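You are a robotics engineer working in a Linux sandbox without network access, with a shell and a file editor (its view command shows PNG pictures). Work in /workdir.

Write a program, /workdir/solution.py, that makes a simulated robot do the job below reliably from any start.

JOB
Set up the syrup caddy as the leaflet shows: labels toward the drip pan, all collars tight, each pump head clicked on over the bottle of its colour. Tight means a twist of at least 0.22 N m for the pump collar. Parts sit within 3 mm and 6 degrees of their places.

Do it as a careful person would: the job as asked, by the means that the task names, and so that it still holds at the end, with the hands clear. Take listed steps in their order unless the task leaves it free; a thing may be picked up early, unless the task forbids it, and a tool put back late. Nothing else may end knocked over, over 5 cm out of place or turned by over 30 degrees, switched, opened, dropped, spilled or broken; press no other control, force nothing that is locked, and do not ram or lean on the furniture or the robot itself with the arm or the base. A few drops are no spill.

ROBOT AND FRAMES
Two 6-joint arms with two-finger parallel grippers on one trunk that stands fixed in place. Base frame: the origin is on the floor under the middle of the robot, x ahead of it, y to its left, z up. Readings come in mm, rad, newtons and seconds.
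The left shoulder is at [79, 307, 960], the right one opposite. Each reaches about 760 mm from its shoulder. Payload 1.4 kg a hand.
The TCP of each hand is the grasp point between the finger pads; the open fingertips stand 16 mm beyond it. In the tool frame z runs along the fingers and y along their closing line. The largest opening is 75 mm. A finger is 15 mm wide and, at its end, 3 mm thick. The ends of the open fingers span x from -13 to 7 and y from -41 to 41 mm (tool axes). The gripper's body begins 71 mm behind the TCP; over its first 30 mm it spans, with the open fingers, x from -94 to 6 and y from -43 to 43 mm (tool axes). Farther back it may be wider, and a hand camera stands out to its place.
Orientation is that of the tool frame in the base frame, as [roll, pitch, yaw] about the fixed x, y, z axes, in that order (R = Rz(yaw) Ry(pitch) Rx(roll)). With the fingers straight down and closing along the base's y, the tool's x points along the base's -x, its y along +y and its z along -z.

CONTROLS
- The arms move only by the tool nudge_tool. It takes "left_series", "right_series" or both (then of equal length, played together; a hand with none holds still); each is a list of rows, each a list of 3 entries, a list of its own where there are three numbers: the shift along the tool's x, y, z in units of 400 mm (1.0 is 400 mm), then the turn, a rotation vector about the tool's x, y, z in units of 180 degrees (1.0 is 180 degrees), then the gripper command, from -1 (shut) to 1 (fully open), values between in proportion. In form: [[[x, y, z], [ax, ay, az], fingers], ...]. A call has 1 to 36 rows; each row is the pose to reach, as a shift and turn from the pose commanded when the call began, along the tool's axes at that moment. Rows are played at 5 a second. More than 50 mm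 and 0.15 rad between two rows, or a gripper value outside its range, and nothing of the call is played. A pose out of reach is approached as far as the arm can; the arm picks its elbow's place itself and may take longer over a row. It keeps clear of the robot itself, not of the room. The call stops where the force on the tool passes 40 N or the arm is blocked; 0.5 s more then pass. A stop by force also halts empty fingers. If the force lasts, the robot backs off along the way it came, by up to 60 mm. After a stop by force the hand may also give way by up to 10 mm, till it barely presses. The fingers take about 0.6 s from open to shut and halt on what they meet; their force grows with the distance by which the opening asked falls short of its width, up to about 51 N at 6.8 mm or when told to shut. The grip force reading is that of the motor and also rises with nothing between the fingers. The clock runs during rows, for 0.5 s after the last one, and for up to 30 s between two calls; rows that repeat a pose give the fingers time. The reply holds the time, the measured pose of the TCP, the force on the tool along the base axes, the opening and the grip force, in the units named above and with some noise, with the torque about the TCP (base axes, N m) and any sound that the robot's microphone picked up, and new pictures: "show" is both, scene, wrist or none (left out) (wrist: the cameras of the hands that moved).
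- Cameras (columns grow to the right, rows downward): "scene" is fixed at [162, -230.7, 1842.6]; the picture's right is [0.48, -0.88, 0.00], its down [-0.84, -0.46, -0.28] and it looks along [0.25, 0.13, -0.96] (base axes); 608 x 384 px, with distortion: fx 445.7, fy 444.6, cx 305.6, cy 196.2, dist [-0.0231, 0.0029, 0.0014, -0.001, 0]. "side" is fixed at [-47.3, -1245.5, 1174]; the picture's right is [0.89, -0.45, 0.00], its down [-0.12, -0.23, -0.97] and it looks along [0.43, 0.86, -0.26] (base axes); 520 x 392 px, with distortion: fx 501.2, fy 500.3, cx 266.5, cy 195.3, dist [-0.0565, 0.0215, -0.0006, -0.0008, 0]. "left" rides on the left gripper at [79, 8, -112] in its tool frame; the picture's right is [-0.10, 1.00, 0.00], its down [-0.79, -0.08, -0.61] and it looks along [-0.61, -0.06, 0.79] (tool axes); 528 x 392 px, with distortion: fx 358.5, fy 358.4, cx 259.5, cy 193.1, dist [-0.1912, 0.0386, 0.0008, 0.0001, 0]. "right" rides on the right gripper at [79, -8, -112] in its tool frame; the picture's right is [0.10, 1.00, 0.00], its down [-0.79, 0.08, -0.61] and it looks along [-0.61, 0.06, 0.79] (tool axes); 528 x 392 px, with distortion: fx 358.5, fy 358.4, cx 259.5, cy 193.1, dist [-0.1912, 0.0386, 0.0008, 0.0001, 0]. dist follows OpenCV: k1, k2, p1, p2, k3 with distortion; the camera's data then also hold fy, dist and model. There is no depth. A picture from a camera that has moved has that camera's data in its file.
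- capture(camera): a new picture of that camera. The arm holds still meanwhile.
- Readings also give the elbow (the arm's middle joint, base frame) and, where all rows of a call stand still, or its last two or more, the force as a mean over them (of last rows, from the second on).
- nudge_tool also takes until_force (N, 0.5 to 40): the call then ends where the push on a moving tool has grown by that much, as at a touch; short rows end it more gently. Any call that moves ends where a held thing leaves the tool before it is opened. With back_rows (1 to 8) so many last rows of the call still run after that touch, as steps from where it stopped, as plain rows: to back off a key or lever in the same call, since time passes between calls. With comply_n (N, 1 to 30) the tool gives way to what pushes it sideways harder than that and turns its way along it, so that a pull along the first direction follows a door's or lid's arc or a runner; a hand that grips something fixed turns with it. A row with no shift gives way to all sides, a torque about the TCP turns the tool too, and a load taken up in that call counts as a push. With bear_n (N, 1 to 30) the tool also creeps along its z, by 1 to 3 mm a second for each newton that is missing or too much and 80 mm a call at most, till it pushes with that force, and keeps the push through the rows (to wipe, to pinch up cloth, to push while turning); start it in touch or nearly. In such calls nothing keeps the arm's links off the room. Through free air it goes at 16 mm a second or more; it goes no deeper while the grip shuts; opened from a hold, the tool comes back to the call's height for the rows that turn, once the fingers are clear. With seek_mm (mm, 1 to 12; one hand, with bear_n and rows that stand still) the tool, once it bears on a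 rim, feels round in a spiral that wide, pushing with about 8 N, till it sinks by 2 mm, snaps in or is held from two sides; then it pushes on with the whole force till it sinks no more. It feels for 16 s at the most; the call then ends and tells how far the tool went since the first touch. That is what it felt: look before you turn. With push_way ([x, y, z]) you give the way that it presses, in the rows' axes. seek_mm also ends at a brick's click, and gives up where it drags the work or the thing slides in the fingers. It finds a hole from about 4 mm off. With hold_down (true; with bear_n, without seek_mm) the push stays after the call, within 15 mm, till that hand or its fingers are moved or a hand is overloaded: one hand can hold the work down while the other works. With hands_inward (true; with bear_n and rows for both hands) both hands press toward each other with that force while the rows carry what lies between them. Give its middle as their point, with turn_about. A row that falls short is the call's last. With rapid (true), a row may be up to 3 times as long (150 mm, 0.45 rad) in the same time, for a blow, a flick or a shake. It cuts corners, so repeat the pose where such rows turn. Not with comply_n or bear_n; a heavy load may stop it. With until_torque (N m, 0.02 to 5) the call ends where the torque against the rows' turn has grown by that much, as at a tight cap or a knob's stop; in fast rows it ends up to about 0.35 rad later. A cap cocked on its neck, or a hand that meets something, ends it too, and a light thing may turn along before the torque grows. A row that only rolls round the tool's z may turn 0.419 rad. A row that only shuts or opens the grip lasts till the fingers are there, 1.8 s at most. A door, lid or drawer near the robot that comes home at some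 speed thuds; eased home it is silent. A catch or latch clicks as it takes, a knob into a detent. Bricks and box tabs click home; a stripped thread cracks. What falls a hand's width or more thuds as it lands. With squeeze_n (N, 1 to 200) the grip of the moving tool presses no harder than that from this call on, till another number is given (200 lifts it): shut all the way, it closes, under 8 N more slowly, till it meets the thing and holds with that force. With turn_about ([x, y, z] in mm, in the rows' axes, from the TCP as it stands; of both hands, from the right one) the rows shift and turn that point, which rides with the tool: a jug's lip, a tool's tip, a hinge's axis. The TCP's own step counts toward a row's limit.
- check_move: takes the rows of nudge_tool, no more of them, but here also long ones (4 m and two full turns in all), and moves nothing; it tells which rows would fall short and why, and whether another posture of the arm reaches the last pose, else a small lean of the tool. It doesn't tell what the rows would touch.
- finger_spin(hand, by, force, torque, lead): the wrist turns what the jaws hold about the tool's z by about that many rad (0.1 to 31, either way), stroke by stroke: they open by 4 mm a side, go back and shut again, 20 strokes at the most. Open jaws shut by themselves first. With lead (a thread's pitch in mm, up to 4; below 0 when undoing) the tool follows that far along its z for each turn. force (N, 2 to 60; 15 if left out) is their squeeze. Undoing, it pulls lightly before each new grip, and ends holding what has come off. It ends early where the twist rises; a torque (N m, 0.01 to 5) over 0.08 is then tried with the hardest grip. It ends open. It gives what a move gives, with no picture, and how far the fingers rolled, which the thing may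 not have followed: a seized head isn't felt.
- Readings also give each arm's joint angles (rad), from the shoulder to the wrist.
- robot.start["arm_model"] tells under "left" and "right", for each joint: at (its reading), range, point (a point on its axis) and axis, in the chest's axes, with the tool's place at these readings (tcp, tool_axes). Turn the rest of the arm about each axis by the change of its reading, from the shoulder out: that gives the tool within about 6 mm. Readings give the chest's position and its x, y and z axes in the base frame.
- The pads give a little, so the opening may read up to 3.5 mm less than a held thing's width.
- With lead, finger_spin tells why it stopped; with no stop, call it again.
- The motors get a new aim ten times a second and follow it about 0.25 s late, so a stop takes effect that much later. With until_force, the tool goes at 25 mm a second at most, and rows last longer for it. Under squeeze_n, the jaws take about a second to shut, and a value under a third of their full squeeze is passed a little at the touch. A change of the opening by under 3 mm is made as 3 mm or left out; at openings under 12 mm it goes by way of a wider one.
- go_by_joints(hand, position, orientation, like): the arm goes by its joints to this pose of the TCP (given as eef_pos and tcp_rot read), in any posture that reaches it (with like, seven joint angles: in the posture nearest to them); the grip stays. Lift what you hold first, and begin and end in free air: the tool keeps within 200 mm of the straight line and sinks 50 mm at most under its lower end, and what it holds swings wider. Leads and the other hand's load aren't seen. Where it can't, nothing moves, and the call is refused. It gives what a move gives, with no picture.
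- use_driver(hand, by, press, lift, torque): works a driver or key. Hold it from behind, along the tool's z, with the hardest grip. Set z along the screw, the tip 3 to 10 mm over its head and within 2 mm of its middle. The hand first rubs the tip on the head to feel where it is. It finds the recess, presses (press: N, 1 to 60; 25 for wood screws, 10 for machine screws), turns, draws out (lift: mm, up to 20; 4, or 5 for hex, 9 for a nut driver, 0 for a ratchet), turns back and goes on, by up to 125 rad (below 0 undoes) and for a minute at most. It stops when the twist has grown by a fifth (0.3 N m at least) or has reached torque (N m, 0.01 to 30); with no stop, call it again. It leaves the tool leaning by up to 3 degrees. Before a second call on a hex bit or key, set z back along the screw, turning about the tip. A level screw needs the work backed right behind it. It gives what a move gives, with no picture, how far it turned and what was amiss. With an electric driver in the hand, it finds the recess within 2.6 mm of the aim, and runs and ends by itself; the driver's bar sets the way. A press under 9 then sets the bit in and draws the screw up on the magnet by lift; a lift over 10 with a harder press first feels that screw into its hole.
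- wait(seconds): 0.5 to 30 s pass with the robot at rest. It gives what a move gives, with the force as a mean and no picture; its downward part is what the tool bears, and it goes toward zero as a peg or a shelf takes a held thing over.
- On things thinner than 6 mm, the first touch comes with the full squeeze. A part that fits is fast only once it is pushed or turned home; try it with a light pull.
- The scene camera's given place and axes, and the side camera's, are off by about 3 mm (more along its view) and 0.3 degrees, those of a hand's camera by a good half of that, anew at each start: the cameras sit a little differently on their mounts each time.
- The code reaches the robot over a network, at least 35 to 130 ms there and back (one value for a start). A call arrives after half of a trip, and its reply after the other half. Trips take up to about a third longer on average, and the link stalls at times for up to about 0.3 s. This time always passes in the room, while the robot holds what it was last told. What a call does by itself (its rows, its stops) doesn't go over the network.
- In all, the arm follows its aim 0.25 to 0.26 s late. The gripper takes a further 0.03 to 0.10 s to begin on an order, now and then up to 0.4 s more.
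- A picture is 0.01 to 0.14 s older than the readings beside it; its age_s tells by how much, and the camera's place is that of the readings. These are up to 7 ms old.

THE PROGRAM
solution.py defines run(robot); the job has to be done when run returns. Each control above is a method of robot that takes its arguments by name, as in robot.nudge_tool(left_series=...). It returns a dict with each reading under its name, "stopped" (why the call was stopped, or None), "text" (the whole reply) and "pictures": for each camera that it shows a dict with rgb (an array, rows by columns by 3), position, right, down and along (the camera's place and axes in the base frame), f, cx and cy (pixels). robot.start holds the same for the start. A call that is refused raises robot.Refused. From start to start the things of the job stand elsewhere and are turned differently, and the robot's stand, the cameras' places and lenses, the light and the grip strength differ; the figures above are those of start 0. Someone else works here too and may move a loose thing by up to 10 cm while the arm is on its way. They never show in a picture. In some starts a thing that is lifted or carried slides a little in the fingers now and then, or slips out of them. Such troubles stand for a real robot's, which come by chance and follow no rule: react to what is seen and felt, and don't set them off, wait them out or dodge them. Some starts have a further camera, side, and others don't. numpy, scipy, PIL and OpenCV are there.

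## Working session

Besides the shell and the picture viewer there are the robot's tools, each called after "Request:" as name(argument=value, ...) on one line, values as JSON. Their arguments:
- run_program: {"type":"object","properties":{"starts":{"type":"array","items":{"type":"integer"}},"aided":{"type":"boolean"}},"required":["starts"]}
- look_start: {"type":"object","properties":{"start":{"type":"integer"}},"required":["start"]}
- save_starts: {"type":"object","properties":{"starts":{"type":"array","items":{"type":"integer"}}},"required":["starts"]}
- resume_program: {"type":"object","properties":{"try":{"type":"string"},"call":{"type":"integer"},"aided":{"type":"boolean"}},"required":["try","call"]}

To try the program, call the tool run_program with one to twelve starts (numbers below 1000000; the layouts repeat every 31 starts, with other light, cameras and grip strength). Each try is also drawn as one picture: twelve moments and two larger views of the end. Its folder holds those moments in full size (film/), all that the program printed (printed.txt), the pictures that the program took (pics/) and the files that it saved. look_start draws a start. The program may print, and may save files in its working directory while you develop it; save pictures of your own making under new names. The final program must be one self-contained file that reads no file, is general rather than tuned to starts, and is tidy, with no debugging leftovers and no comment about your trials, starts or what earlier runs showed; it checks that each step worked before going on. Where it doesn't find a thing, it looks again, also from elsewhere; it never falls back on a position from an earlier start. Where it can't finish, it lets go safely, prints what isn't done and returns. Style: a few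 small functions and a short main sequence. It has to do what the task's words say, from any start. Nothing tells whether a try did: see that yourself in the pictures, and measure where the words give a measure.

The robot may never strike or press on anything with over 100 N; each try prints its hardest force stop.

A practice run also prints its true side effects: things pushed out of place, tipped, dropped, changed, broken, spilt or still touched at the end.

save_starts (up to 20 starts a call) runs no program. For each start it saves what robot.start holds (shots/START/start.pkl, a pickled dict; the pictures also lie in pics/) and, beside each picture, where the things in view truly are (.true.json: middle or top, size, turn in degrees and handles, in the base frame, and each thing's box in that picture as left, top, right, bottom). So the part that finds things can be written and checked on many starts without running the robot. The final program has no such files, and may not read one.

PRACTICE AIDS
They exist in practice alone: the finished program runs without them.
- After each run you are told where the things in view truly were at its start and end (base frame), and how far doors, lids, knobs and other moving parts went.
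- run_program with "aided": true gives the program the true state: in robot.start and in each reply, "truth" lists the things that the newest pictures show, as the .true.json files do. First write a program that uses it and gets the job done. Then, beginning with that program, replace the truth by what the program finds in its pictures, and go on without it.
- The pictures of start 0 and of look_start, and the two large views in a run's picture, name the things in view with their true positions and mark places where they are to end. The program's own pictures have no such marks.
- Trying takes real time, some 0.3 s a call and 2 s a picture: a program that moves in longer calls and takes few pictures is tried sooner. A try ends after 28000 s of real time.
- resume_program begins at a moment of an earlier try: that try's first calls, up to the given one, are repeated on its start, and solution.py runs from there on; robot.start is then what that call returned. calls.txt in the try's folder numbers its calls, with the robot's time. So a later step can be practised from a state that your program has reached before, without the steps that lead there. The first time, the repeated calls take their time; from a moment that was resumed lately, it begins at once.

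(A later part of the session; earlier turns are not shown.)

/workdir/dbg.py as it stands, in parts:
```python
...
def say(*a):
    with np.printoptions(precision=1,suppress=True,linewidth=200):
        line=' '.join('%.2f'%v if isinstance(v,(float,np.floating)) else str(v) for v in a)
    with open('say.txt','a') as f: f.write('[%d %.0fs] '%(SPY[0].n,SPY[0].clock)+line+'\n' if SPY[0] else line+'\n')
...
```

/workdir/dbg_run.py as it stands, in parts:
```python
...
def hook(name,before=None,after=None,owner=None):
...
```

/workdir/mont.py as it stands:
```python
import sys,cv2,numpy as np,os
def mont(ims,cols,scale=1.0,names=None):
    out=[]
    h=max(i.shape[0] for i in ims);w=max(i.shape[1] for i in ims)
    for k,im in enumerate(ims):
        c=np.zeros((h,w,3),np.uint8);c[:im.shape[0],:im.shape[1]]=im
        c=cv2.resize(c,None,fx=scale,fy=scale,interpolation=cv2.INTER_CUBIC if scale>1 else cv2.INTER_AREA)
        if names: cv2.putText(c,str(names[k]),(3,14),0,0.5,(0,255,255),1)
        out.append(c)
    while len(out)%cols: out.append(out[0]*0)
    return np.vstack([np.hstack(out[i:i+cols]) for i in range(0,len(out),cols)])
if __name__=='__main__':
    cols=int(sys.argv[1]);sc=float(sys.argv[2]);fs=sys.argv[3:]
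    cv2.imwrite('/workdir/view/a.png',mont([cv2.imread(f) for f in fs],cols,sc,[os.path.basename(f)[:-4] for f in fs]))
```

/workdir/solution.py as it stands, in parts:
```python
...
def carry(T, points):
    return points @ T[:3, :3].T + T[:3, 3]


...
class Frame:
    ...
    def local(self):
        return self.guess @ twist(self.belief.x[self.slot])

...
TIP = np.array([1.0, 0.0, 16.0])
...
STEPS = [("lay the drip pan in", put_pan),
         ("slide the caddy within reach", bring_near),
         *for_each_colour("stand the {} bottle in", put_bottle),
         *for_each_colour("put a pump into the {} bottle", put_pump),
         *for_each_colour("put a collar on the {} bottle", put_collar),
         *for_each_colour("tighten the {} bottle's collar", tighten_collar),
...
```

Request:
run_program(starts=[236,237,238,239,240,241,242,243,244,245,246,247])

```text
start 236: the program ran to its end; ended at 1202 s after 631 calls; force stops 0; side effects: none; picture: runs/037_start236/film.png
truly, at the start (base frame, mm): syrup caddy middle [543.0, -116.0, 761.0], turned -95.0 degrees; yellow syrup bottle middle [502.0, 118.0, 803.0], turned -151.0 degrees; syrup pump middle [447.0, -359.0, 819.0], turned -84.0 degrees; red syrup bottle middle [597.0, 80.0, 803.0], turned 174.0 degrees; syrup pump middle [507.0, -354.0, 819.0], turned -84.0 degrees; blue syrup bottle middle [390.0, 131.0, 803.0], turned -36.0 degrees; syrup pump middle [566.0, -348.0, 819.0], turned -84.0 degrees; steel drip pan middle [413.0, -81.0, 749.0], turned -90.0 degrees; pump collar middle [364.0, 230.0, 748.0], turned -162.0 degrees; yellow pump head middle [481.0, 209.0, 752.0], turned 91.0 degrees; pump collar middle [315.0, -2.0, 748.0], turned -47.0 degrees; red pump head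 middle [339.0, -167.0, 752.0], turned -5.0 degrees; pump collar middle [615.0, 181.0, 748.0], turned 155.0 degrees; blue pump head middle [570.0, 292.0, 752.0], turned -172.0 degrees; white welcome box right lid wing middle [394.0, 462.0, 741.0], turned to 0.0 degrees (shut 90.0, open 0.0); white welcome box right back ear middle [385.0, 576.0, 741.0], turned to 0.0 degrees (shut 90.0, open 0.0)
truly, at the end (base frame, mm): syrup caddy middle [447.0, -173.0, 761.0], turned -95.0 degrees; yellow syrup bottle middle [483.0, -98.0, 815.0], turned -95.0 degrees; syrup pump middle [482.0, -98.0, 845.0], turned -57.0 degrees; red syrup bottle middle [475.0, -175.0, 815.0], turned -96.0 degrees; syrup pump middle [475.0, -175.0, 845.0], turned -52.0 degrees; blue syrup bottle middle [468.0, -252.0, 815.0], turned -95.0 degrees; syrup pump middle [469.0, -252.0, 845.0], turned -67.0 degrees; steel drip pan middle [409.0, -170.0, 761.0], turned -95.0 degrees; pump collar middle [483.0, -98.0, 876.0], turned 148.0 degrees; yellow pump head middle [468.0, -96.0, 912.0], turned -96.0 degrees; pump collar middle [475.0, -175.0, 876.0], turned -111.0 degrees; red pump head middle [460.0, -174.0, 912.0], turned -96.0 degrees; pump collar middle [468.0, -252.0, 876.0], turned 120.0 degrees; blue pump head middle [454.0, -250.0, 912.0], turned -96.0 degrees; white welcome box right lid wing middle [394.0, 462.0, 741.0], turned to 0.0 degrees (shut 90.0, open 0.0); white welcome box right back ear middle [385.0, 576.0, 741.0], turned to 0.0 degrees (shut 90.0, open 0.0)
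truly, parts that move: white welcome box right lid wing turns from 90 (shut) to 0 (open) degrees: 0 at the start, 0 to 0 on the way, 0 at the end; white welcome box right back ear turns from 90 (shut) to 0 (open) degrees: 0 at the start, 0 to 0 on the way, 0 at the end; white welcome box lid flap turns from 90 (shut) to 0 (open) degrees: 0 at the start, 0 to 0 on the way, 0 at the end; white welcome box lid turns from 90 (shut) to 0 (open) degrees: 0 at the start, 0 to 0 on the way, 0 at the end; white welcome box left lid wing turns from 90 (shut) to 0 (open) degrees: 0 at the start, 0 to 0 on the way, 0 at the end
Trouble in the step 'put a collar on the yellow bottle': the collar does not show where it was

start 237: the program ran to its end; ended at 1332 s after 664 calls; force stops 0; side effects: none; picture: runs/037_start237/film.png
truly, at the start (base frame, mm): syrup caddy middle [623.0, -12.0, 761.0], turned -92.0 degrees; yellow syrup bottle middle [478.0, 100.0, 803.0], turned 117.0 degrees; syrup pump middle [446.0, -252.0, 819.0], turned -97.0 degrees; red syrup bottle middle [544.0, 272.0, 803.0], turned 75.0 degrees; syrup pump middle [506.0, -260.0, 819.0], turned -97.0 degrees; blue syrup bottle middle [626.0, 218.0, 803.0], turned 16.0 degrees; syrup pump middle [565.0, -267.0, 819.0], turned -97.0 degrees; steel drip pan middle [424.0, -63.0, 749.0], turned -95.0 degrees; pump collar middle [374.0, 374.0, 748.0], turned -65.0 degrees; yellow pump head middle [656.0, 347.0, 752.0], turned 148.0 degrees; pump collar middle [365.0, 118.0, 748.0], turned -166.0 degrees; red pump head middle [477.0, 187.0, 752.0], turned 55.0 degrees; pump collar middle [399.0, 228.0, 748.0], turned 68.0 degrees; blue pump head middle [503.0, 353.0, 752.0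], turned -111.0 degrees; pump rack middle [506.0, -260.0, 796.0], turned -7.0 degrees; white welcome box right lid wing middle [444.0, 562.0, 741.0], turned to 0.0 degrees (shut 90.0, open 0.0)
truly, at the end (base frame, mm): syrup caddy middle [423.0, -52.0, 761.0], turned -95.0 degrees; yellow syrup bottle middle [458.0, 23.0, 815.0], turned -97.0 degrees; syrup pump middle [458.0, 23.0, 845.0], turned -67.0 degrees; red syrup bottle middle [452.0, -55.0, 815.0], turned -95.0 degrees; syrup pump middle [452.0, -55.0, 845.0], turned -66.0 degrees; blue syrup bottle middle [445.0, -132.0, 815.0], turned -95.0 degrees; syrup pump middle [446.0, -132.0, 845.0], turned -82.0 degrees; steel drip pan middle [386.0, -48.0, 761.0], turned -95.0 degrees; pump collar middle [452.0, -55.0, 876.0], turned 173.0 degrees; yellow pump head middle [444.0, 24.0, 912.0], turned -95.0 degrees; pump collar middle [445.0, -132.0, 876.0], turned 145.0 degrees; red pump head middle [437.0, -53.0, 912.0], turned -96.0 degrees; pump collar middle [458.0, 23.0, 876.0], turned -28.0 degrees; blue pump head middle [431.0, -131.0, 912.0], turned -95.0 degrees; white welcome box right lid wing middle [444.0, 562.0, 741.0], turned to 0.0 degrees (shut 90.0, open 0.0); white welcome box right back ear middle [435.0, 676.0, 741.0], turned to 0.0 degrees (shut 90.0, open 0.0)
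truly, parts that move: white welcome box right lid wing turns from 90 (shut) to 0 (open) degrees: 0 at the start, 0 to 0 on the way, 0 at the end; white welcome box right back ear turns from 90 (shut) to 0 (open) degrees: 0 at the start, 0 to 0 on the way, 0 at the end; white welcome box lid flap turns from 90 (shut) to 0 (open) degrees: 0 at the start, 0 to 0 on the way, 0 at the end; white welcome box lid turns from 90 (shut) to 0 (open) degrees: 0 at the start, 0 to 0 on the way, 0 at the end
Trouble in the step 'lay the drip pan in': the pan has moved

start 238: the program ran to its end; ended at 178 s after 104 calls; force stops 0; side effects: none; picture: runs/037_start238/film.png
truly, at the start (base frame, mm): syrup caddy middle [555.0, -87.0, 761.0], turned 85.0 degrees; yellow syrup bottle middle [554.0, 101.0, 803.0], turned 23.0 degrees; syrup pump middle [439.0, -329.0, 819.0], turned -90.0 degrees; red syrup bottle middle [494.0, 227.0, 803.0], turned 101.0 degrees; syrup pump middle [499.0, -329.0, 819.0], turned -90.0 degrees; blue syrup bottle middle [393.0, 347.0, 803.0], turned -154.0 degrees; syrup pump middle [559.0, -329.0, 819.0], turned -90.0 degrees; steel drip pan middle [378.0, -81.0, 749.0], turned 59.0 degrees; pump collar middle [340.0, 239.0, 748.0], turned -33.0 degrees; yellow pump head middle [633.0, 107.0, 752.0], turned -179.0 degrees; pump collar middle [401.0, 112.0, 748.0], turned 70.0 degrees; red pump head middle [616.0, 181.0, 752.0], turned 0.0 degrees; pump collar middle [560.0, 232.0, 748.0], turned 170.0 degrees; blue pump head middle [322.0, 169.0, 752.0], turned 41.0 degrees; pump rack middle [499.0, -329.0, 796.0], turned 0.0 degrees; white welcome box lid flap middle [495.0, 409.0, 741.0], turned to 0.0 degrees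 (shut 90.0, open 0.0)
truly, at the end (base frame, mm): syrup caddy middle [517.0, -108.0, 761.0], turned 90.0 degrees; yellow syrup bottle middle [554.0, 101.0, 803.0], turned 23.0 degrees; syrup pump middle [439.0, -329.0, 819.0], turned -90.0 degrees; red syrup bottle middle [494.0, 227.0, 803.0], turned 101.0 degrees; syrup pump middle [499.0, -329.0, 819.0], turned -90.0 degrees; blue syrup bottle middle [393.0, 347.0, 803.0], turned -154.0 degrees; syrup pump middle [559.0, -329.0, 819.0], turned -90.0 degrees; steel drip pan middle [555.0, -133.0, 765.0], turned 90.0 degrees; pump collar middle [340.0, 239.0, 748.0], turned -33.0 degrees; yellow pump head middle [633.0, 107.0, 752.0], turned -179.0 degrees; pump collar middle [401.0, 112.0, 748.0], turned 70.0 degrees; red pump head middle [616.0, 181.0, 752.0], turned 0.0 degrees; pump collar middle [560.0, 232.0, 748.0], turned 170.0 degrees; blue pump head middle [322.0, 169.0, 752.0], turned 41.0 degrees; white welcome box right lid wing middle [394.0, 512.0, 741.0], turned to 0.0 degrees (shut 90.0, open 0.0); white welcome box right back ear middle [385.0, 626.0, 741.0], turned to 0.0 degrees (shut 90.0, open 0.0)
truly, parts that move: white welcome box lid flap turns from 90 (shut) to 0 (open) degrees: 0 at the start, 0 to 0 on the way, 0 at the end; white welcome box right lid wing turns from 90 (shut) to 0 (open) degrees: 0 at the start, 0 to 0 on the way, 0 at the end; white welcome box right back ear turns from 90 (shut) to 0 (open) degrees: 0 at the start, 0 to 0 on the way, 0 at the end
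Trouble in the step 'lay the drip pan in': the caddy has moved
Trouble in the step 'lay the drip pan in': the pan has moved
Trouble in the step 'lay the drip pan in': the pan does not sit right
Trouble in the step 'lay the drip pan in': there is no way to reach the pan or its place
Trouble in the step 'lay the drip pan in': there is no way to reach the pan or its place
Not done: lay the drip pan in
Not done: slide the caddy within reach
Not done: stand the yellow bottle in
Not done: stand the red bottle in
Not done: stand the blue bottle in
Not done: put a pump into the yellow bottle
Not done: put a pump into the red bottle
Not done: put a pump into the blue bottle
Not done: put a collar on the yellow bottle
Not done: put a collar on the red bottle
Not done: put a collar on the blue bottle
Not done: tighten the yellow bottle's collar
Not done: tighten the red bottle's collar
Not done: tighten the blue bottle's collar
Not done: click the yellow head on
Not done: click the red head on
Not done: click the blue head on

start 239: the program ran to its end; ended at 1235 s after 625 calls; force stops 0; side effects: none; picture: runs/037_start239/film.png
truly, at the start (base frame, mm): syrup caddy middle [561.0, -66.0, 761.0], turned -92.0 degrees; yellow syrup bottle middle [417.0, 189.0, 803.0], turned -9.0 degrees; syrup pump middle [412.0, -277.0, 819.0], turned -86.0 degrees; red syrup bottle middle [551.0, 347.0, 803.0], turned -169.0 degrees; syrup pump middle [472.0, -272.0, 819.0], turned -86.0 degrees; blue syrup bottle middle [546.0, 161.0, 803.0], turned -118.0 degrees; syrup pump middle [532.0, -268.0, 819.0], turned -86.0 degrees; steel drip pan middle [447.0, 8.0, 749.0], turned -86.0 degrees; pump collar middle [423.0, 435.0, 748.0], turned 75.0 degrees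; yellow pump head middle [371.0, -78.0, 752.0], turned -124.0 degrees; pump collar middle [463.0, 366.0, 748.0], turned 26.0 degrees; red pump head middle [515.0, 266.0, 752.0], turned -113.0 degrees; pump collar middle [362.0, 127.0, 748.0], turned 81.0 degrees; blue pump head middle [385.0, 266.0, 752.0], turned 175.0 degrees; pump rack middle [472.0, -272.0, 796.0], turned 4.0 degrees; white welcome box right lid wing middle [445.0, 562.0, 741.0], turned to 0.0 degrees (shut 90.0, open 0.0)
truly, at the end (base frame, mm): syrup caddy middle [438.0, -52.0, 761.0], turned -95.0 degrees; yellow syrup bottle middle [473.0, 23.0, 815.0], turned -97.0 degrees; syrup pump middle [474.0, 22.0, 845.0], turned -39.0 degrees; red syrup bottle middle [466.0, -54.0, 815.0], turned -96.0 degrees; syrup pump middle [466.0, -54.0, 845.0], turned -62.0 degrees; blue syrup bottle middle [460.0, -133.0, 815.0], turned -95.0 degrees; syrup pump middle [461.0, -133.0, 845.0], turned -60.0 degrees; steel drip pan middle [400.0, -48.0, 761.0], turned -95.0 degrees; pump collar middle [466.0, -54.0, 876.0], turned -48.0 degrees; yellow pump head middle [459.0, 24.0, 912.0], turned -95.0 degrees; pump collar middle [460.0, -133.0, 876.0], turned -60.0 degrees; red pump head middle [452.0, -53.0, 912.0], turned -96.0 degrees; pump collar middle [473.0, 23.0, 876.0], turned 119.0 degrees; blue pump head middle [446.0, -132.0, 912.0], turned -95.0 degrees; white welcome box right lid wing middle [445.0, 562.0, 741.0], turned to 0.0 degrees (shut 90.0, open 0.0); white welcome box right back ear middle [435.0, 676.0, 741.0], turned to 0.0 degrees (shut 90.0, open 0.0)
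truly, parts that move: white welcome box right lid wing turns from 90 (shut) to 0 (open) degrees: 0 at the start, 0 to 0 on the way, 0 at the end; white welcome box right back ear turns from 90 (shut) to 0 (open) degrees: 0 at the start, 0 to 0 on the way, 0 at the end; white welcome box lid flap turns from 90 (shut) to 0 (open) degrees: 0 at the start, 0 to 0 on the way, 0 at the end; white welcome box lid turns from 90 (shut) to 0 (open) degrees: 0 at the start, 0 to 0 on the way, 0 at the end

start 240: the program ran to its end; ended at 1208 s after 631 calls; force stops 0; side effects: none; picture: runs/037_start240/film.png
truly, at the start (base frame, mm): syrup caddy middle [549.0, -180.0, 761.0], turned -102.0 degrees; yellow syrup bottle middle [504.0, 22.0, 803.0], turned -57.0 degrees; syrup pump middle [372.0, -421.0, 819.0], turned -74.0 degrees; red syrup bottle middle [561.0, 189.0, 803.0], turned -50.0 degrees; syrup pump middle [430.0, -404.0, 819.0], turned -74.0 degrees; blue syrup bottle middle [454.0, 207.0, 803.0], turned -8.0 degrees; syrup pump middle [488.0, -388.0, 819.0], turned -74.0 degrees; steel drip pan middle [398.0, -183.0, 749.0], turned -92.0 degrees; pump collar middle [311.0, 64.0, 748.0], turned 121.0 degrees; yellow pump head middle [371.0, 301.0, 752.0], turned -168.0 degrees; pump collar middle [328.0, -16.0, 748.0], turned -52.0 degrees; red pump head middle [424.0, 54.0, 752.0], turned -44.0 degrees; pump collar middle [328.0, -123.0, 748.0], turned -38.0 degrees; blue pump head middle [343.0, 203.0, 752.0], turned -82.0 degrees; pump rack middle [430.0, -404.0, 796.0], turned 16.0 degrees; white welcome box lid flap middle [495.0, 309.0, 741.0], turned to 0.0 degrees (shut 90.0, open 0.0)
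truly, at the end (base frame, mm): syrup caddy middle [439.0, -189.0, 761.0], turned -98.0 degrees; yellow syrup bottle middle [478.0, -115.0, 815.0], turned -99.0 degrees; syrup pump middle [478.0, -115.0, 845.0], turned -37.0 degrees; red syrup bottle middle [467.0, -193.0, 815.0], turned -100.0 degrees; syrup pump middle [467.0, -193.0, 845.0], turned -55.0 degrees; blue syrup bottle middle [457.0, -270.0, 815.0], turned -98.0 degrees; syrup pump middle [458.0, -270.0, 845.0], turned -52.0 degrees; steel drip pan middle [403.0, -185.0, 761.0], turned -97.0 degrees; pump collar middle [467.0, -193.0, 876.0], turned 56.0 degrees; yellow pump head middle [464.0, -113.0, 913.0], turned -98.0 degrees; pump collar middle [457.0, -270.0, 876.0], turned -115.0 degrees; red pump head middle [453.0, -191.0, 912.0], turned -98.0 degrees; pump collar middle [478.0, -115.0, 876.0], turned -119.0 degrees; blue pump head middle [443.0, -268.0, 912.0], turned -98.0 degrees; white welcome box right back ear middle [385.0, 526.0, 741.0], turned to 0.0 degrees (shut 90.0, open 0.0); pump rack middle [430.0, -403.0, 796.0], turned 15.0 degrees
truly, parts that move: white welcome box lid flap turns from 90 (shut) to 0 (open) degrees: 0 at the start, 0 to 0 on the way, 0 at the end; white welcome box right back ear turns from 90 (shut) to 0 (open) degrees: 0 at the start, 0 to 0 on the way, 0 at the end; white welcome box right lid wing turns from 90 (shut) to 0 (open) degrees: 0 at the start, 0 to 0 on the way, 0 at the end; white welcome box left lid wing turns from 90 (shut) to 0 (open) degrees: 0 at the start, 0 to 0 on the way, 0 at the end; white welcome box lid turns from 90 (shut) to 0 (open) degrees: 0 at the start, 0 to 0 on the way, 0 at the end
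Trouble in the step 'stand the red bottle in': the red bottle does not go all the way down

start 241: the program ran to its end; ended at 1146 s after 596 calls; force stops 0; side effects: none; picture: runs/037_start241/film.png
truly, at the start (base frame, mm): syrup caddy middle [482.0, -229.0, 761.0], turned -94.0 degrees; yellow syrup bottle middle [373.0, 154.0, 803.0], turned 101.0 degrees; syrup pump middle [374.0, -438.0, 819.0], turned -93.0 degrees; red syrup bottle middle [481.0, 169.0, 803.0], turned 63.0 degrees; syrup pump middle [434.0, -441.0, 819.0], turned -93.0 degrees; blue syrup bottle middle [484.0, 33.0, 803.0], turned -15.0 degrees; syrup pump middle [494.0, -444.0, 819.0], turned -93.0 degrees; steel drip pan middle [269.0, -278.0, 749.0], turned -90.0 degrees; pump collar middle [516.0, -60.0, 748.0], turned -132.0 degrees; yellow pump head middle [353.0, 42.0, 752.0], turned 98.0 degrees; pump collar middle [361.0, -38.0, 748.0], turned 2.0 degrees; red pump head middle [357.0, -130.0, 752.0], turned 112.0 degrees; pump collar middle [441.0, -40.0, 748.0], turned 53.0 degrees; blue pump head middle [292.0, 102.0, 752.0], turned 95.0 degrees; white welcome box right lid wing middle [344.0, 362.0, 741.0], turned to 0.0 degrees (shut 90.0, open 0.0); white welcome box right back ear middle [335.0, 476.0, 741.0], turned to 0.0 degrees (shut 90.0, open 0.0)
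truly, at the end (base frame, mm): syrup caddy middle [469.0, -241.0, 761.0], turned -92.0 degrees; yellow syrup bottle middle [501.0, -163.0, 815.0], turned -92.0 degrees; syrup pump middle [501.0, -163.0, 845.0], turned -59.0 degrees; red syrup bottle middle [498.0, -242.0, 815.0], turned -93.0 degrees; syrup pump middle [497.0, -241.0, 845.0], turned -64.0 degrees; blue syrup bottle middle [496.0, -320.0, 815.0], turned -92.0 degrees; syrup pump middle [496.0, -320.0, 845.0], turned -76.0 degrees; steel drip pan middle [432.0, -240.0, 761.0], turned -91.0 degrees; pump collar middle [498.0, -242.0, 876.0], turned -164.0 degrees; yellow pump head middle [486.0, -162.0, 912.0], turned -92.0 degrees; pump collar middle [496.0, -320.0, 876.0], turned -83.0 degrees; red pump head middle [482.0, -241.0, 912.0], turned -92.0 degrees; pump collar middle [501.0, -163.0, 876.0], turned 23.0 degrees; blue pump head middle [481.0, -320.0, 912.0], turned -92.0 degrees; white welcome box right back ear middle [335.0, 476.0, 741.0], turned to 0.0 degrees (shut 90.0, open 0.0); white welcome box right side middle [335.0, 592.0, 741.0], turned to 0.0 degrees (shut 90.0, open 0.0)
truly, parts that move: white welcome box right lid wing turns from 90 (shut) to 0 (open) degrees: 0 at the start, 0 to 0 on the way, 0 at the end; white welcome box right back ear turns from 90 (shut) to 0 (open) degrees: 0 at the start, 0 to 0 on the way, 0 at the end; white welcome box right side turns from 90 (shut) to 0 (open) degrees: 0 at the start, 0 to 0 on the way, 0 at the end; white welcome box lid flap turns from 90 (shut) to 0 (open) degrees: 0 at the start, 0 to 0 on the way, 0 at the end; white welcome box lid turns from 90 (shut) to 0 (open) degrees: 0 at the start, 0 to 0 on the way, 0 at the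 end

start 242: the program ran to its end; ended at 1180 s after 601 calls; force stops 0; side effects: none; picture: runs/037_start242/film.png
truly, at the start (base frame, mm): syrup caddy middle [609.0, -210.0, 761.0], turned -91.0 degrees; yellow syrup bottle middle [573.0, -29.0, 803.0], turned -119.0 degrees; syrup pump middle [407.0, -426.0, 819.0], turned -81.0 degrees; red syrup bottle middle [620.0, 136.0, 803.0], turned 26.0 degrees; syrup pump middle [466.0, -417.0, 819.0], turned -81.0 degrees; blue syrup bottle middle [652.0, 250.0, 803.0], turned 178.0 degrees; syrup pump middle [525.0, -407.0, 819.0], turned -81.0 degrees; steel drip pan middle [435.0, -231.0, 749.0], turned 132.0 degrees; pump collar middle [478.0, 36.0, 748.0], turned 164.0 degrees; yellow pump head middle [381.0, 184.0, 752.0], turned 126.0 degrees; pump collar middle [459.0, 116.0, 748.0], turned 110.0 degrees; red pump head middle [401.0, -30.0, 752.0], turned 72.0 degrees; pump collar middle [537.0, 142.0, 748.0], turned 88.0 degrees; blue pump head middle [401.0, 42.0, 752.0], turned -160.0 degrees; white welcome box right lid wing middle [444.0, 412.0, 741.0], turned to 0.0 degrees (shut 90.0, open 0.0); pump rack middle [466.0, -417.0, 796.0], turned 9.0 degrees
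truly, at the end (base frame, mm): syrup caddy middle [468.0, -234.0, 761.0], turned -92.0 degrees; yellow syrup bottle middle [499.0, -157.0, 815.0], turned -93.0 degrees; syrup pump middle [499.0, -156.0, 845.0], turned -47.0 degrees; red syrup bottle middle [497.0, -235.0, 815.0], turned -92.0 degrees; syrup pump middle [497.0, -234.0, 845.0], turned -44.0 degrees; blue syrup bottle middle [494.0, -312.0, 815.0], turned -92.0 degrees; syrup pump middle [494.0, -312.0, 845.0], turned -76.0 degrees; steel drip pan middle [429.0, -233.0, 761.0], turned -92.0 degrees; pump collar middle [494.0, -312.0, 876.0], turned 101.0 degrees; yellow pump head middle [485.0, -156.0, 912.0], turned -92.0 degrees; pump collar middle [497.0, -235.0, 876.0], turned 66.0 degrees; red pump head middle [482.0, -234.0, 912.0], turned -92.0 degrees; pump collar middle [499.0, -157.0, 876.0], turned 28.0 degrees; blue pump head middle [479.0, -311.0, 912.0], turned -93.0 degrees; pump rack middle [464.0, -417.0, 796.0], turned 9.0 degrees; white welcome box right lid wing middle [444.0, 412.0, 741.0], turned to 0.0 degrees (shut 90.0, open 0.0)
truly, parts that move: white welcome box right lid wing turns from 90 (shut) to 0 (open) degrees: 0 at the start, 0 to 0 on the way, 0 at the end; white welcome box right back ear turns from 90 (shut) to 0 (open) degrees: 0 at the start, 0 to 0 on the way, 0 at the end; white welcome box lid flap turns from 90 (shut) to 0 (open) degrees: 0 at the start, 0 to 0 on the way, 0 at the end; white welcome box lid turns from 90 (shut) to 0 (open) degrees: 0 at the start, 0 to 0 on the way, 0 at the end; white welcome box left lid wing turns from 90 (shut) to 0 (open) degrees: 0 at the start, 0 to 0 on the way, 0 at the end; white welcome box right side turns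 from 90 (shut) to 0 (open) degrees: 0 at the start, 0 to 0 on the way, 0 at the end

start 243: the program ran to its end; ended at 1486 s after 779 calls; force stops 0; side effects: none; picture: runs/037_start243/film.png
truly, at the start (base frame, mm): syrup caddy middle [560.0, 64.0, 761.0], turned -101.0 degrees; yellow syrup bottle middle [651.0, 292.0, 803.0], turned 52.0 degrees; syrup pump middle [444.0, -275.0, 819.0], turned -92.0 degrees; red syrup bottle middle [564.0, 331.0, 803.0], turned 97.0 degrees; syrup pump middle [504.0, -277.0, 819.0], turned -92.0 degrees; blue syrup bottle middle [462.0, 273.0, 803.0], turned 153.0 degrees; syrup pump middle [564.0, -279.0, 819.0], turned -92.0 degrees; steel drip pan middle [524.0, -156.0, 749.0], turned -19.0 degrees; pump collar middle [431.0, 139.0, 748.0], turned 70.0 degrees; yellow pump head middle [546.0, 252.0, 752.0], turned -93.0 degrees; pump collar middle [411.0, 356.0, 748.0], turned 102.0 degrees; red pump head middle [382.0, -15.0, 752.0], turned 38.0 degrees; pump collar middle [414.0, 59.0, 748.0], turned -132.0 degrees; blue pump head middle [377.0, 278.0, 752.0], turned -175.0 degrees; white welcome box right lid wing middle [445.0, 562.0, 741.0], turned to 0.0 degrees (shut 90.0, open 0.0); pump rack middle [504.0, -277.0, 796.0], turned -2.0 degrees
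truly, at the end (base frame, mm): syrup caddy middle [429.0, -10.0, 761.0], turned -99.0 degrees; yellow syrup bottle middle [468.0, 63.0, 815.0], turned -100.0 degrees; syrup pump middle [469.0, 63.0, 845.0], turned -51.0 degrees; red syrup bottle middle [458.0, -14.0, 815.0], turned -99.0 degrees; syrup pump middle [459.0, -14.0, 845.0], turned -53.0 degrees; blue syrup bottle middle [446.0, -91.0, 815.0], turned -99.0 degrees; syrup pump middle [446.0, -90.0, 845.0], turned -68.0 degrees; steel drip pan middle [392.0, -5.0, 761.0], turned 82.0 degrees; pump collar middle [458.0, -14.0, 876.0], turned 50.0 degrees; yellow pump head middle [455.0, 65.0, 912.0], turned -98.0 degrees; pump collar middle [446.0, -91.0, 876.0], turned 94.0 degrees; red pump head middle [444.0, -11.0, 912.0], turned -99.0 degrees; pump collar middle [468.0, 63.0, 876.0], turned -80.0 degrees; blue pump head middle [432.0, -88.0, 913.0], turned -99.0 degrees; white welcome box right lid wing middle [445.0, 562.0, 741.0], turned to 0.0 degrees (shut 90.0, open 0.0); white welcome box right back ear middle [435.0, 676.0, 741.0], turned to 0.0 degrees (shut 90.0, open 0.0)
truly, parts that move: white welcome box right lid wing turns from 90 (shut) to 0 (open) degrees: 0 at the start, 0 to 0 on the way, 0 at the end; white welcome box right back ear turns from 90 (shut) to 0 (open) degrees: 0 at the start, 0 to 0 on the way, 0 at the end; white welcome box lid flap turns from 90 (shut) to 0 (open) degrees: 0 at the start, 0 to 0 on the way, 0 at the end; white welcome box lid turns from 90 (shut) to 0 (open) degrees: 0 at the start, 0 to 0 on the way, 0 at the end
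Trouble in the step 'stand the yellow bottle in': the yellow bottle does not go all the way down
Trouble in the step 'stand the yellow bottle in': the yellow bottle does not show where it was

start 244: the program ran to its end; ended at 1247 s after 648 calls; force stops 1, the hardest at 40 N; side effects: none; picture: runs/037_start244/film.png
truly, at the start (base frame, mm): syrup caddy middle [481.0, -83.0, 761.0], turned -90.0 degrees; yellow syrup bottle middle [439.0, 270.0, 803.0], turned -4.0 degrees; syrup pump middle [397.0, -334.0, 819.0], turned -89.0 degrees; red syrup bottle middle [513.0, 249.0, 803.0], turned 100.0 degrees; syrup pump middle [457.0, -333.0, 819.0], turned -89.0 degrees; blue syrup bottle middle [597.0, 86.0, 803.0], turned 69.0 degrees; syrup pump middle [517.0, -332.0, 819.0], turned -89.0 degrees; steel drip pan middle [344.0, -56.0, 749.0], turned 68.0 degrees; pump collar middle [386.0, 362.0, 748.0], turned 20.0 degrees; yellow pump head middle [355.0, 114.0, 752.0], turned -170.0 degrees; pump collar middle [520.0, 341.0, 748.0], turned -91.0 degrees; red pump head middle [420.0, 110.0, 752.0], turned -44.0 degrees; pump collar middle [527.0, 137.0, 748.0], turned 114.0 degrees; blue pump head middle [412.0, 194.0, 752.0], turned -65.0 degrees; pump rack middle [457.0, -333.0, 796.0], turned 1.0 degrees; white welcome box right lid wing middle [394.0, 512.0, 741.0], turned to 0.0 degrees (shut 90.0, open 0.0)
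truly, at the end (base frame, mm): syrup caddy middle [423.0, -134.0, 761.0], turned -87.0 degrees; yellow syrup bottle middle [449.0, -54.0, 815.0], turned -88.0 degrees; syrup pump middle [449.0, -54.0, 845.0], turned -50.0 degrees; red syrup bottle middle [452.0, -132.0, 815.0], turned -89.0 degrees; syrup pump middle [452.0, -132.0, 845.0], turned -74.0 degrees; blue syrup bottle middle [456.0, -211.0, 815.0], turned -88.0 degrees; syrup pump middle [456.0, -211.0, 845.0], turned -75.0 degrees; steel drip pan middle [386.0, -136.0, 761.0], turned 93.0 degrees; pump collar middle [456.0, -211.0, 876.0], turned -67.0 degrees; yellow pump head middle [434.0, -55.0, 912.0], turned -87.0 degrees; pump collar middle [452.0, -132.0, 876.0], turned -178.0 degrees; red pump head middle [437.0, -133.0, 912.0], turned -88.0 degrees; pump collar middle [449.0, -54.0, 876.0], turned 91.0 degrees; blue pump head middle [442.0, -211.0, 912.0], turned -88.0 degrees; white welcome box right lid wing middle [394.0, 512.0, 741.0], turned to 0.0 degrees (shut 90.0, open 0.0); white welcome box right back ear middle [385.0, 626.0, 741.0], turned to 0.0 degrees (shut 90.0, open 0.0)
truly, parts that move: white welcome box right lid wing turns from 90 (shut) to 0 (open) degrees: 0 at the start, 0 to 0 on the way, 0 at the end; white welcome box right back ear turns from 90 (shut) to 0 (open) degrees: 0 at the start, 0 to 0 on the way, 0 at the end; white welcome box lid flap turns from 90 (shut) to 0 (open) degrees: 0 at the start, 0 to 0 on the way, 0 at the end; white welcome box lid turns from 90 (shut) to 0 (open) degrees: 0 at the start, 0 to 0 on the way, 0 at the end
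Trouble in the step 'lay the drip pan in': stopped in row 1 (right hand): the force on the tool passed its limit at 40 N (the readings are from after the stop); the commanded pose is now the measured one
Trouble in the step 'stand the red bottle in': the red bottle has moved
Trouble in the step 'stand the red bottle in': the label of the red bottle is not to be seen
Trouble in the step 'put a pump into the yellow bottle': the fingers missed the pump
Trouble in the step 'put a collar on the yellow bottle': the collar has moved

start 245: the program ran to its end; ended at 1273 s after 642 calls; force stops 0; side effects: none; picture: runs/037_start245/film.png
truly, at the start (base frame, mm): syrup caddy middle [452.0, -165.0, 761.0], turned -101.0 degrees; yellow syrup bottle middle [260.0, 124.0, 803.0], turned 38.0 degrees; syrup pump middle [330.0, -351.0, 819.0], turned -94.0 degrees; red syrup bottle middle [485.0, 303.0, 803.0], turned 131.0 degrees; syrup pump middle [390.0, -356.0, 819.0], turned -94.0 degrees; blue syrup bottle middle [493.0, 60.0, 803.0], turned -4.0 degrees; syrup pump middle [449.0, -360.0, 819.0], turned -94.0 degrees; steel drip pan middle [294.0, -121.0, 749.0], turned 92.0 degrees; pump collar middle [221.0, 222.0, 748.0], turned 0.0 degrees; yellow pump head middle [388.0, 135.0, 752.0], turned -104.0 degrees; pump collar middle [377.0, 37.0, 748.0], turned 34.0 degrees; red pump head middle [216.0, -49.0, 752.0], turned 165.0 degrees; pump collar middle [498.0, 129.0, 748.0], turned 16.0 degrees; blue pump head middle [294.0, 277.0, 752.0], turned -84.0 degrees; pump rack middle [390.0, -356.0, 796.0], turned -4.0 degrees; white welcome box right lid wing middle [294.0, 462.0, 741.0], turned to 0.0 degrees (shut 90.0, open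 0.0)
truly, at the end (base frame, mm): syrup caddy middle [431.0, -162.0, 761.0], turned -99.0 degrees; yellow syrup bottle middle [472.0, -89.0, 815.0], turned -99.0 degrees; syrup pump middle [472.0, -89.0, 845.0], turned -68.0 degrees; red syrup bottle middle [459.0, -167.0, 815.0], turned -99.0 degrees; syrup pump middle [460.0, -166.0, 845.0], turned -77.0 degrees; blue syrup bottle middle [446.0, -244.0, 815.0], turned -99.0 degrees; syrup pump middle [447.0, -244.0, 845.0], turned -87.0 degrees; steel drip pan middle [393.0, -157.0, 761.0], turned 81.0 degrees; pump collar middle [459.0, -167.0, 876.0], turned 82.0 degrees; yellow pump head middle [457.0, -86.0, 912.0], turned -99.0 degrees; pump collar middle [446.0, -244.0, 876.0], turned -22.0 degrees; red pump head middle [445.0, -164.0, 912.0], turned -99.0 degrees; pump collar middle [472.0, -89.0, 876.0], turned -26.0 degrees; blue pump head middle [433.0, -242.0, 912.0], turned -100.0 degrees; white welcome box right lid wing middle [294.0, 462.0, 741.0], turned to 0.0 degrees (shut 90.0, open 0.0); white welcome box right back ear middle [285.0, 576.0, 741.0], turned to 0.0 degrees (shut 90.0, open 0.0)
truly, parts that move: white welcome box right lid wing turns from 90 (shut) to 0 (open) degrees: 0 at the start, 0 to 0 on the way, 0 at the end; white welcome box right back ear turns from 90 (shut) to 0 (open) degrees: 0 at the start, 0 to 0 on the way, 0 at the end; white welcome box lid flap turns from 90 (shut) to 0 (open) degrees: 0 at the start, 0 to 0 on the way, 0 at the end; white welcome box lid turns from 90 (shut) to 0 (open) degrees: 0 at the start, 0 to 0 on the way, 0 at the end; white welcome box left lid wing turns from 90 (shut) to 0 (open) degrees: 0 at the start, 0 to 0 on the way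, 0 at the end

start 246: the program ran to its end; ended at 1269 s after 663 calls; force stops 0; side effects: none; picture: runs/037_start246/film.png
truly, at the start (base frame, mm): syrup caddy middle [544.0, -73.0, 761.0], turned 97.0 degrees; yellow syrup bottle middle [358.0, 258.0, 803.0], turned -179.0 degrees; syrup pump middle [414.0, -313.0, 819.0], turned -90.0 degrees; red syrup bottle middle [576.0, 269.0, 803.0], turned -2.0 degrees; syrup pump middle [474.0, -313.0, 819.0], turned -90.0 degrees; blue syrup bottle middle [445.0, 121.0, 803.0], turned -52.0 degrees; syrup pump middle [534.0, -313.0, 819.0], turned -90.0 degrees; steel drip pan middle [402.0, -28.0, 749.0], turned -95.0 degrees; pump collar middle [346.0, 378.0, 748.0], turned -63.0 degrees; yellow pump head middle [510.0, 324.0, 752.0], turned -30.0 degrees; pump collar middle [308.0, -8.0, 748.0], turned 127.0 degrees; red pump head middle [336.0, 164.0, 752.0], turned 123.0 degrees; pump collar middle [313.0, -141.0, 748.0], turned 60.0 degrees; blue pump head middle [587.0, 104.0, 752.0], turned -74.0 degrees; pump rack middle [474.0, -313.0, 796.0], turned 0.0 degrees; white welcome box lid flap middle [495.0, 409.0, 741.0], turned to 0.0 degrees (shut 90.0, open 0.0)
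truly, at the end (base frame, mm): syrup caddy middle [469.0, -60.0, 761.0], turned 96.0 degrees; yellow syrup bottle middle [450.0, -141.0, 815.0], turned 95.0 degrees; syrup pump middle [450.0, -140.0, 845.0], turned -69.0 degrees; red syrup bottle middle [442.0, -62.0, 815.0], turned 96.0 degrees; syrup pump middle [442.0, -62.0, 845.0], turned -58.0 degrees; blue syrup bottle middle [435.0, 16.0, 815.0], turned 96.0 degrees; syrup pump middle [435.0, 15.0, 845.0], turned -51.0 degrees; steel drip pan middle [507.0, -55.0, 761.0], turned -84.0 degrees; pump collar middle [442.0, -62.0, 876.0], turned 156.0 degrees; yellow pump head middle [465.0, -139.0, 912.0], turned 96.0 degrees; pump collar middle [435.0, 16.0, 876.0], turned 164.0 degrees; red pump head middle [457.0, -61.0, 913.0], turned 95.0 degrees; pump collar middle [450.0, -141.0, 876.0], turned -35.0 degrees; blue pump head middle [450.0, 17.0, 913.0], turned 95.0 degrees; white welcome box right lid wing middle [394.0, 512.0, 741.0], turned to 0.0 degrees (shut 90.0, open 0.0); pump rack middle [475.0, -314.0, 796.0], turned 1.0 degrees
truly, parts that move: white welcome box lid flap turns from 90 (shut) to 0 (open) degrees: 0 at the start, 0 to 0 on the way, 0 at the end; white welcome box right lid wing turns from 90 (shut) to 0 (open) degrees: 0 at the start, 0 to 0 on the way, 0 at the end; white welcome box right back ear turns from 90 (shut) to 0 (open) degrees: 0 at the start, 0 to 0 on the way, 0 at the end; white welcome box lid turns from 90 (shut) to 0 (open) degrees: 0 at the start, 0 to 0 on the way, 0 at the end

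start 247: the program ran to its end; ended at 1149 s after 569 calls; force stops 0; side effects: none; picture: runs/037_start247/film.png
truly, at the start (base frame, mm): syrup caddy middle [474.0, -371.0, 761.0], turned -78.0 degrees; yellow syrup bottle middle [520.0, -140.0, 803.0], turned 49.0 degrees; syrup pump middle [420.0, -550.0, 819.0], turned -90.0 degrees; red syrup bottle middle [561.0, 113.0, 803.0], turned 162.0 degrees; syrup pump middle [480.0, -550.0, 819.0], turned -90.0 degrees; blue syrup bottle middle [284.0, -240.0, 803.0], turned 30.0 degrees; syrup pump middle [540.0, -550.0, 819.0], turned -90.0 degrees; steel drip pan middle [318.0, -411.0, 749.0], turned -92.0 degrees; pump collar middle [271.0, -97.0, 748.0], turned -155.0 degrees; yellow pump head middle [408.0, -30.0, 752.0], turned 35.0 degrees; pump collar middle [252.0, 123.0, 748.0], turned 77.0 degrees; red pump head middle [531.0, -3.0, 752.0], turned -134.0 degrees; pump collar middle [390.0, 65.0, 748.0], turned 12.0 degrees; blue pump head middle [281.0, -8.0, 752.0], turned 60.0 degrees; white welcome box right back ear middle [335.0, 376.0, 741.0], turned to 0.0 degrees (shut 90.0, open 0.0); white welcome box right side middle [335.0, 492.0, 741.0], turned to 0.0 degrees (shut 90.0, open 0.0)
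truly, at the end (base frame, mm): syrup caddy middle [463.0, -362.0, 761.0], turned -80.0 degrees; yellow syrup bottle middle [477.0, -280.0, 815.0], turned -81.0 degrees; syrup pump middle [477.0, -280.0, 845.0], turned -52.0 degrees; red syrup bottle middle [491.0, -357.0, 815.0], turned -80.0 degrees; syrup pump middle [492.0, -357.0, 845.0], turned -59.0 degrees; blue syrup bottle middle [505.0, -434.0, 815.0], turned -80.0 degrees; syrup pump middle [505.0, -435.0, 845.0], turned -78.0 degrees; steel drip pan middle [426.0, -368.0, 761.0], turned -80.0 degrees; pump collar middle [477.0, -280.0, 876.0], turned 95.0 degrees; yellow pump head middle [463.0, -282.0, 912.0], turned -80.0 degrees; pump collar middle [505.0, -434.0, 876.0], turned -34.0 degrees; red pump head middle [478.0, -360.0, 912.0], turned -80.0 degrees; pump collar middle [491.0, -357.0, 876.0], turned -33.0 degrees; blue pump head middle [490.0, -437.0, 912.0], turned -80.0 degrees; white welcome box right side middle [335.0, 492.0, 741.0], turned to 0.0 degrees (shut 90.0, open 0.0); white welcome box right front ear middle [335.0, 609.0, 741.0], turned to -0.0 degrees (shut 90.0, open 0.0)
truly, parts that move: white welcome box right back ear turns from 90 (shut) to 0 (open) degrees: 0 at the start, 0 to 0 on the way, 0 at the end; white welcome box right side turns from 90 (shut) to 0 (open) degrees: 0 at the start, 0 to 0 on the way, 0 at the end; white welcome box right front ear turns from 90 (shut) to 0 (open) degrees: -0 at the start, -0 to -0 on the way, -0 at the end; white welcome box right lid wing turns from 90 (shut) to 0 (open) degrees: 0 at the start, 0 to 0 on the way, 0 at the end; white welcome box lid flap turns from 90 (shut) to 0 (open) degrees: 0 at the start, 0 to 0 on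 the way, 0 at the end; white welcome box lid turns from 90 (shut) to 0 (open) degrees: 0 at the start, 0 to 0 on the way, 0 at the end; white welcome box left lid wing turns from 90 (shut) to 0 (open) degrees: 0 at the start, 0 to 0 on the way, 0 at the end
```

```bash
cd /workdir; P=runs/037_start238/pics; ls $P | grep png | tr '\n' ' '; python3 mont.py 5 0.5 $(ls $P/*.png | sed -n 5,40p)
```

```text
000_left.png 000_right.png 000_scene.png 000_side.png 004_scene.png 007_left.png 009_left.png 013_right.png 016_right.png 020_right.png 022_right.png 034_right.png 038_right.png 042_right.png 044_right.png 055_right.png 060_scene.png 063_right.png 070_right.png 074_right.png 076_right.png 087_right.png 090_right.png 094_right.png 096_right.png 098_right.png 107_right.png 123_right.png 127_right.png 
```

View /workdir/view/a.png

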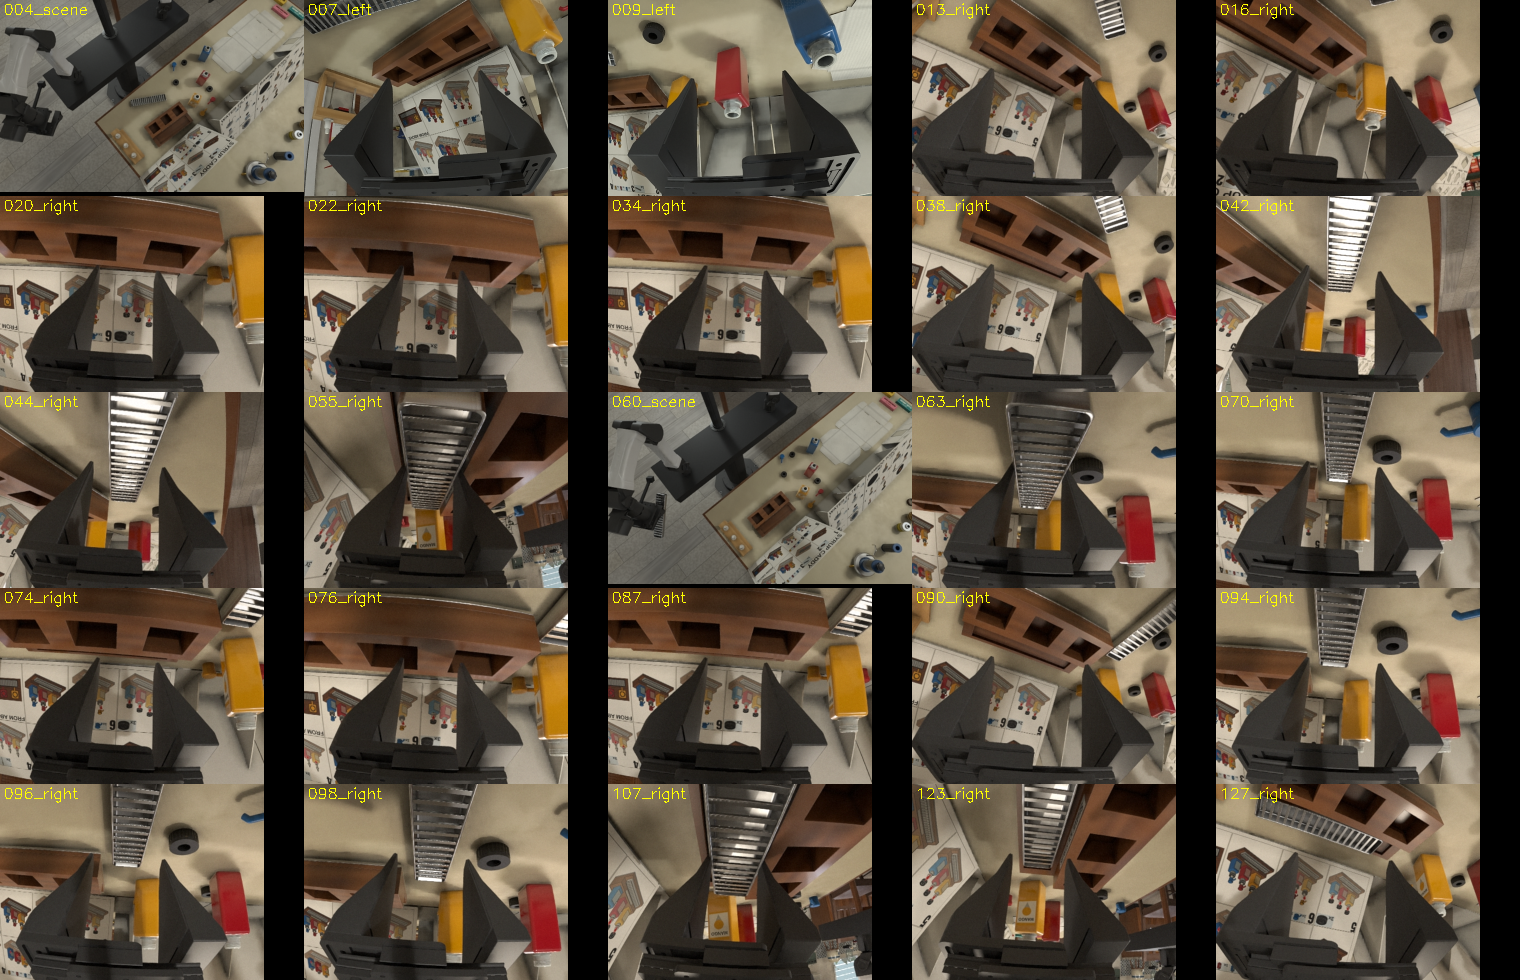

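```bash
cd /workdir && cat > e_short.py <<'EOF'

hook('look_holding',None,lambda r,c,arm:arm.held.kind=='bottle' and say('  HELD tip height',carry(inv(arm.held.local()),TIP)[2],'q',arm.held.agreement))
del STEPS[6:]
EOF
cat src/*.py dbg.py dbg_run.py e_short.py > solution.py && python3 -m py_compile solution.py
```

```text
(no output)
```

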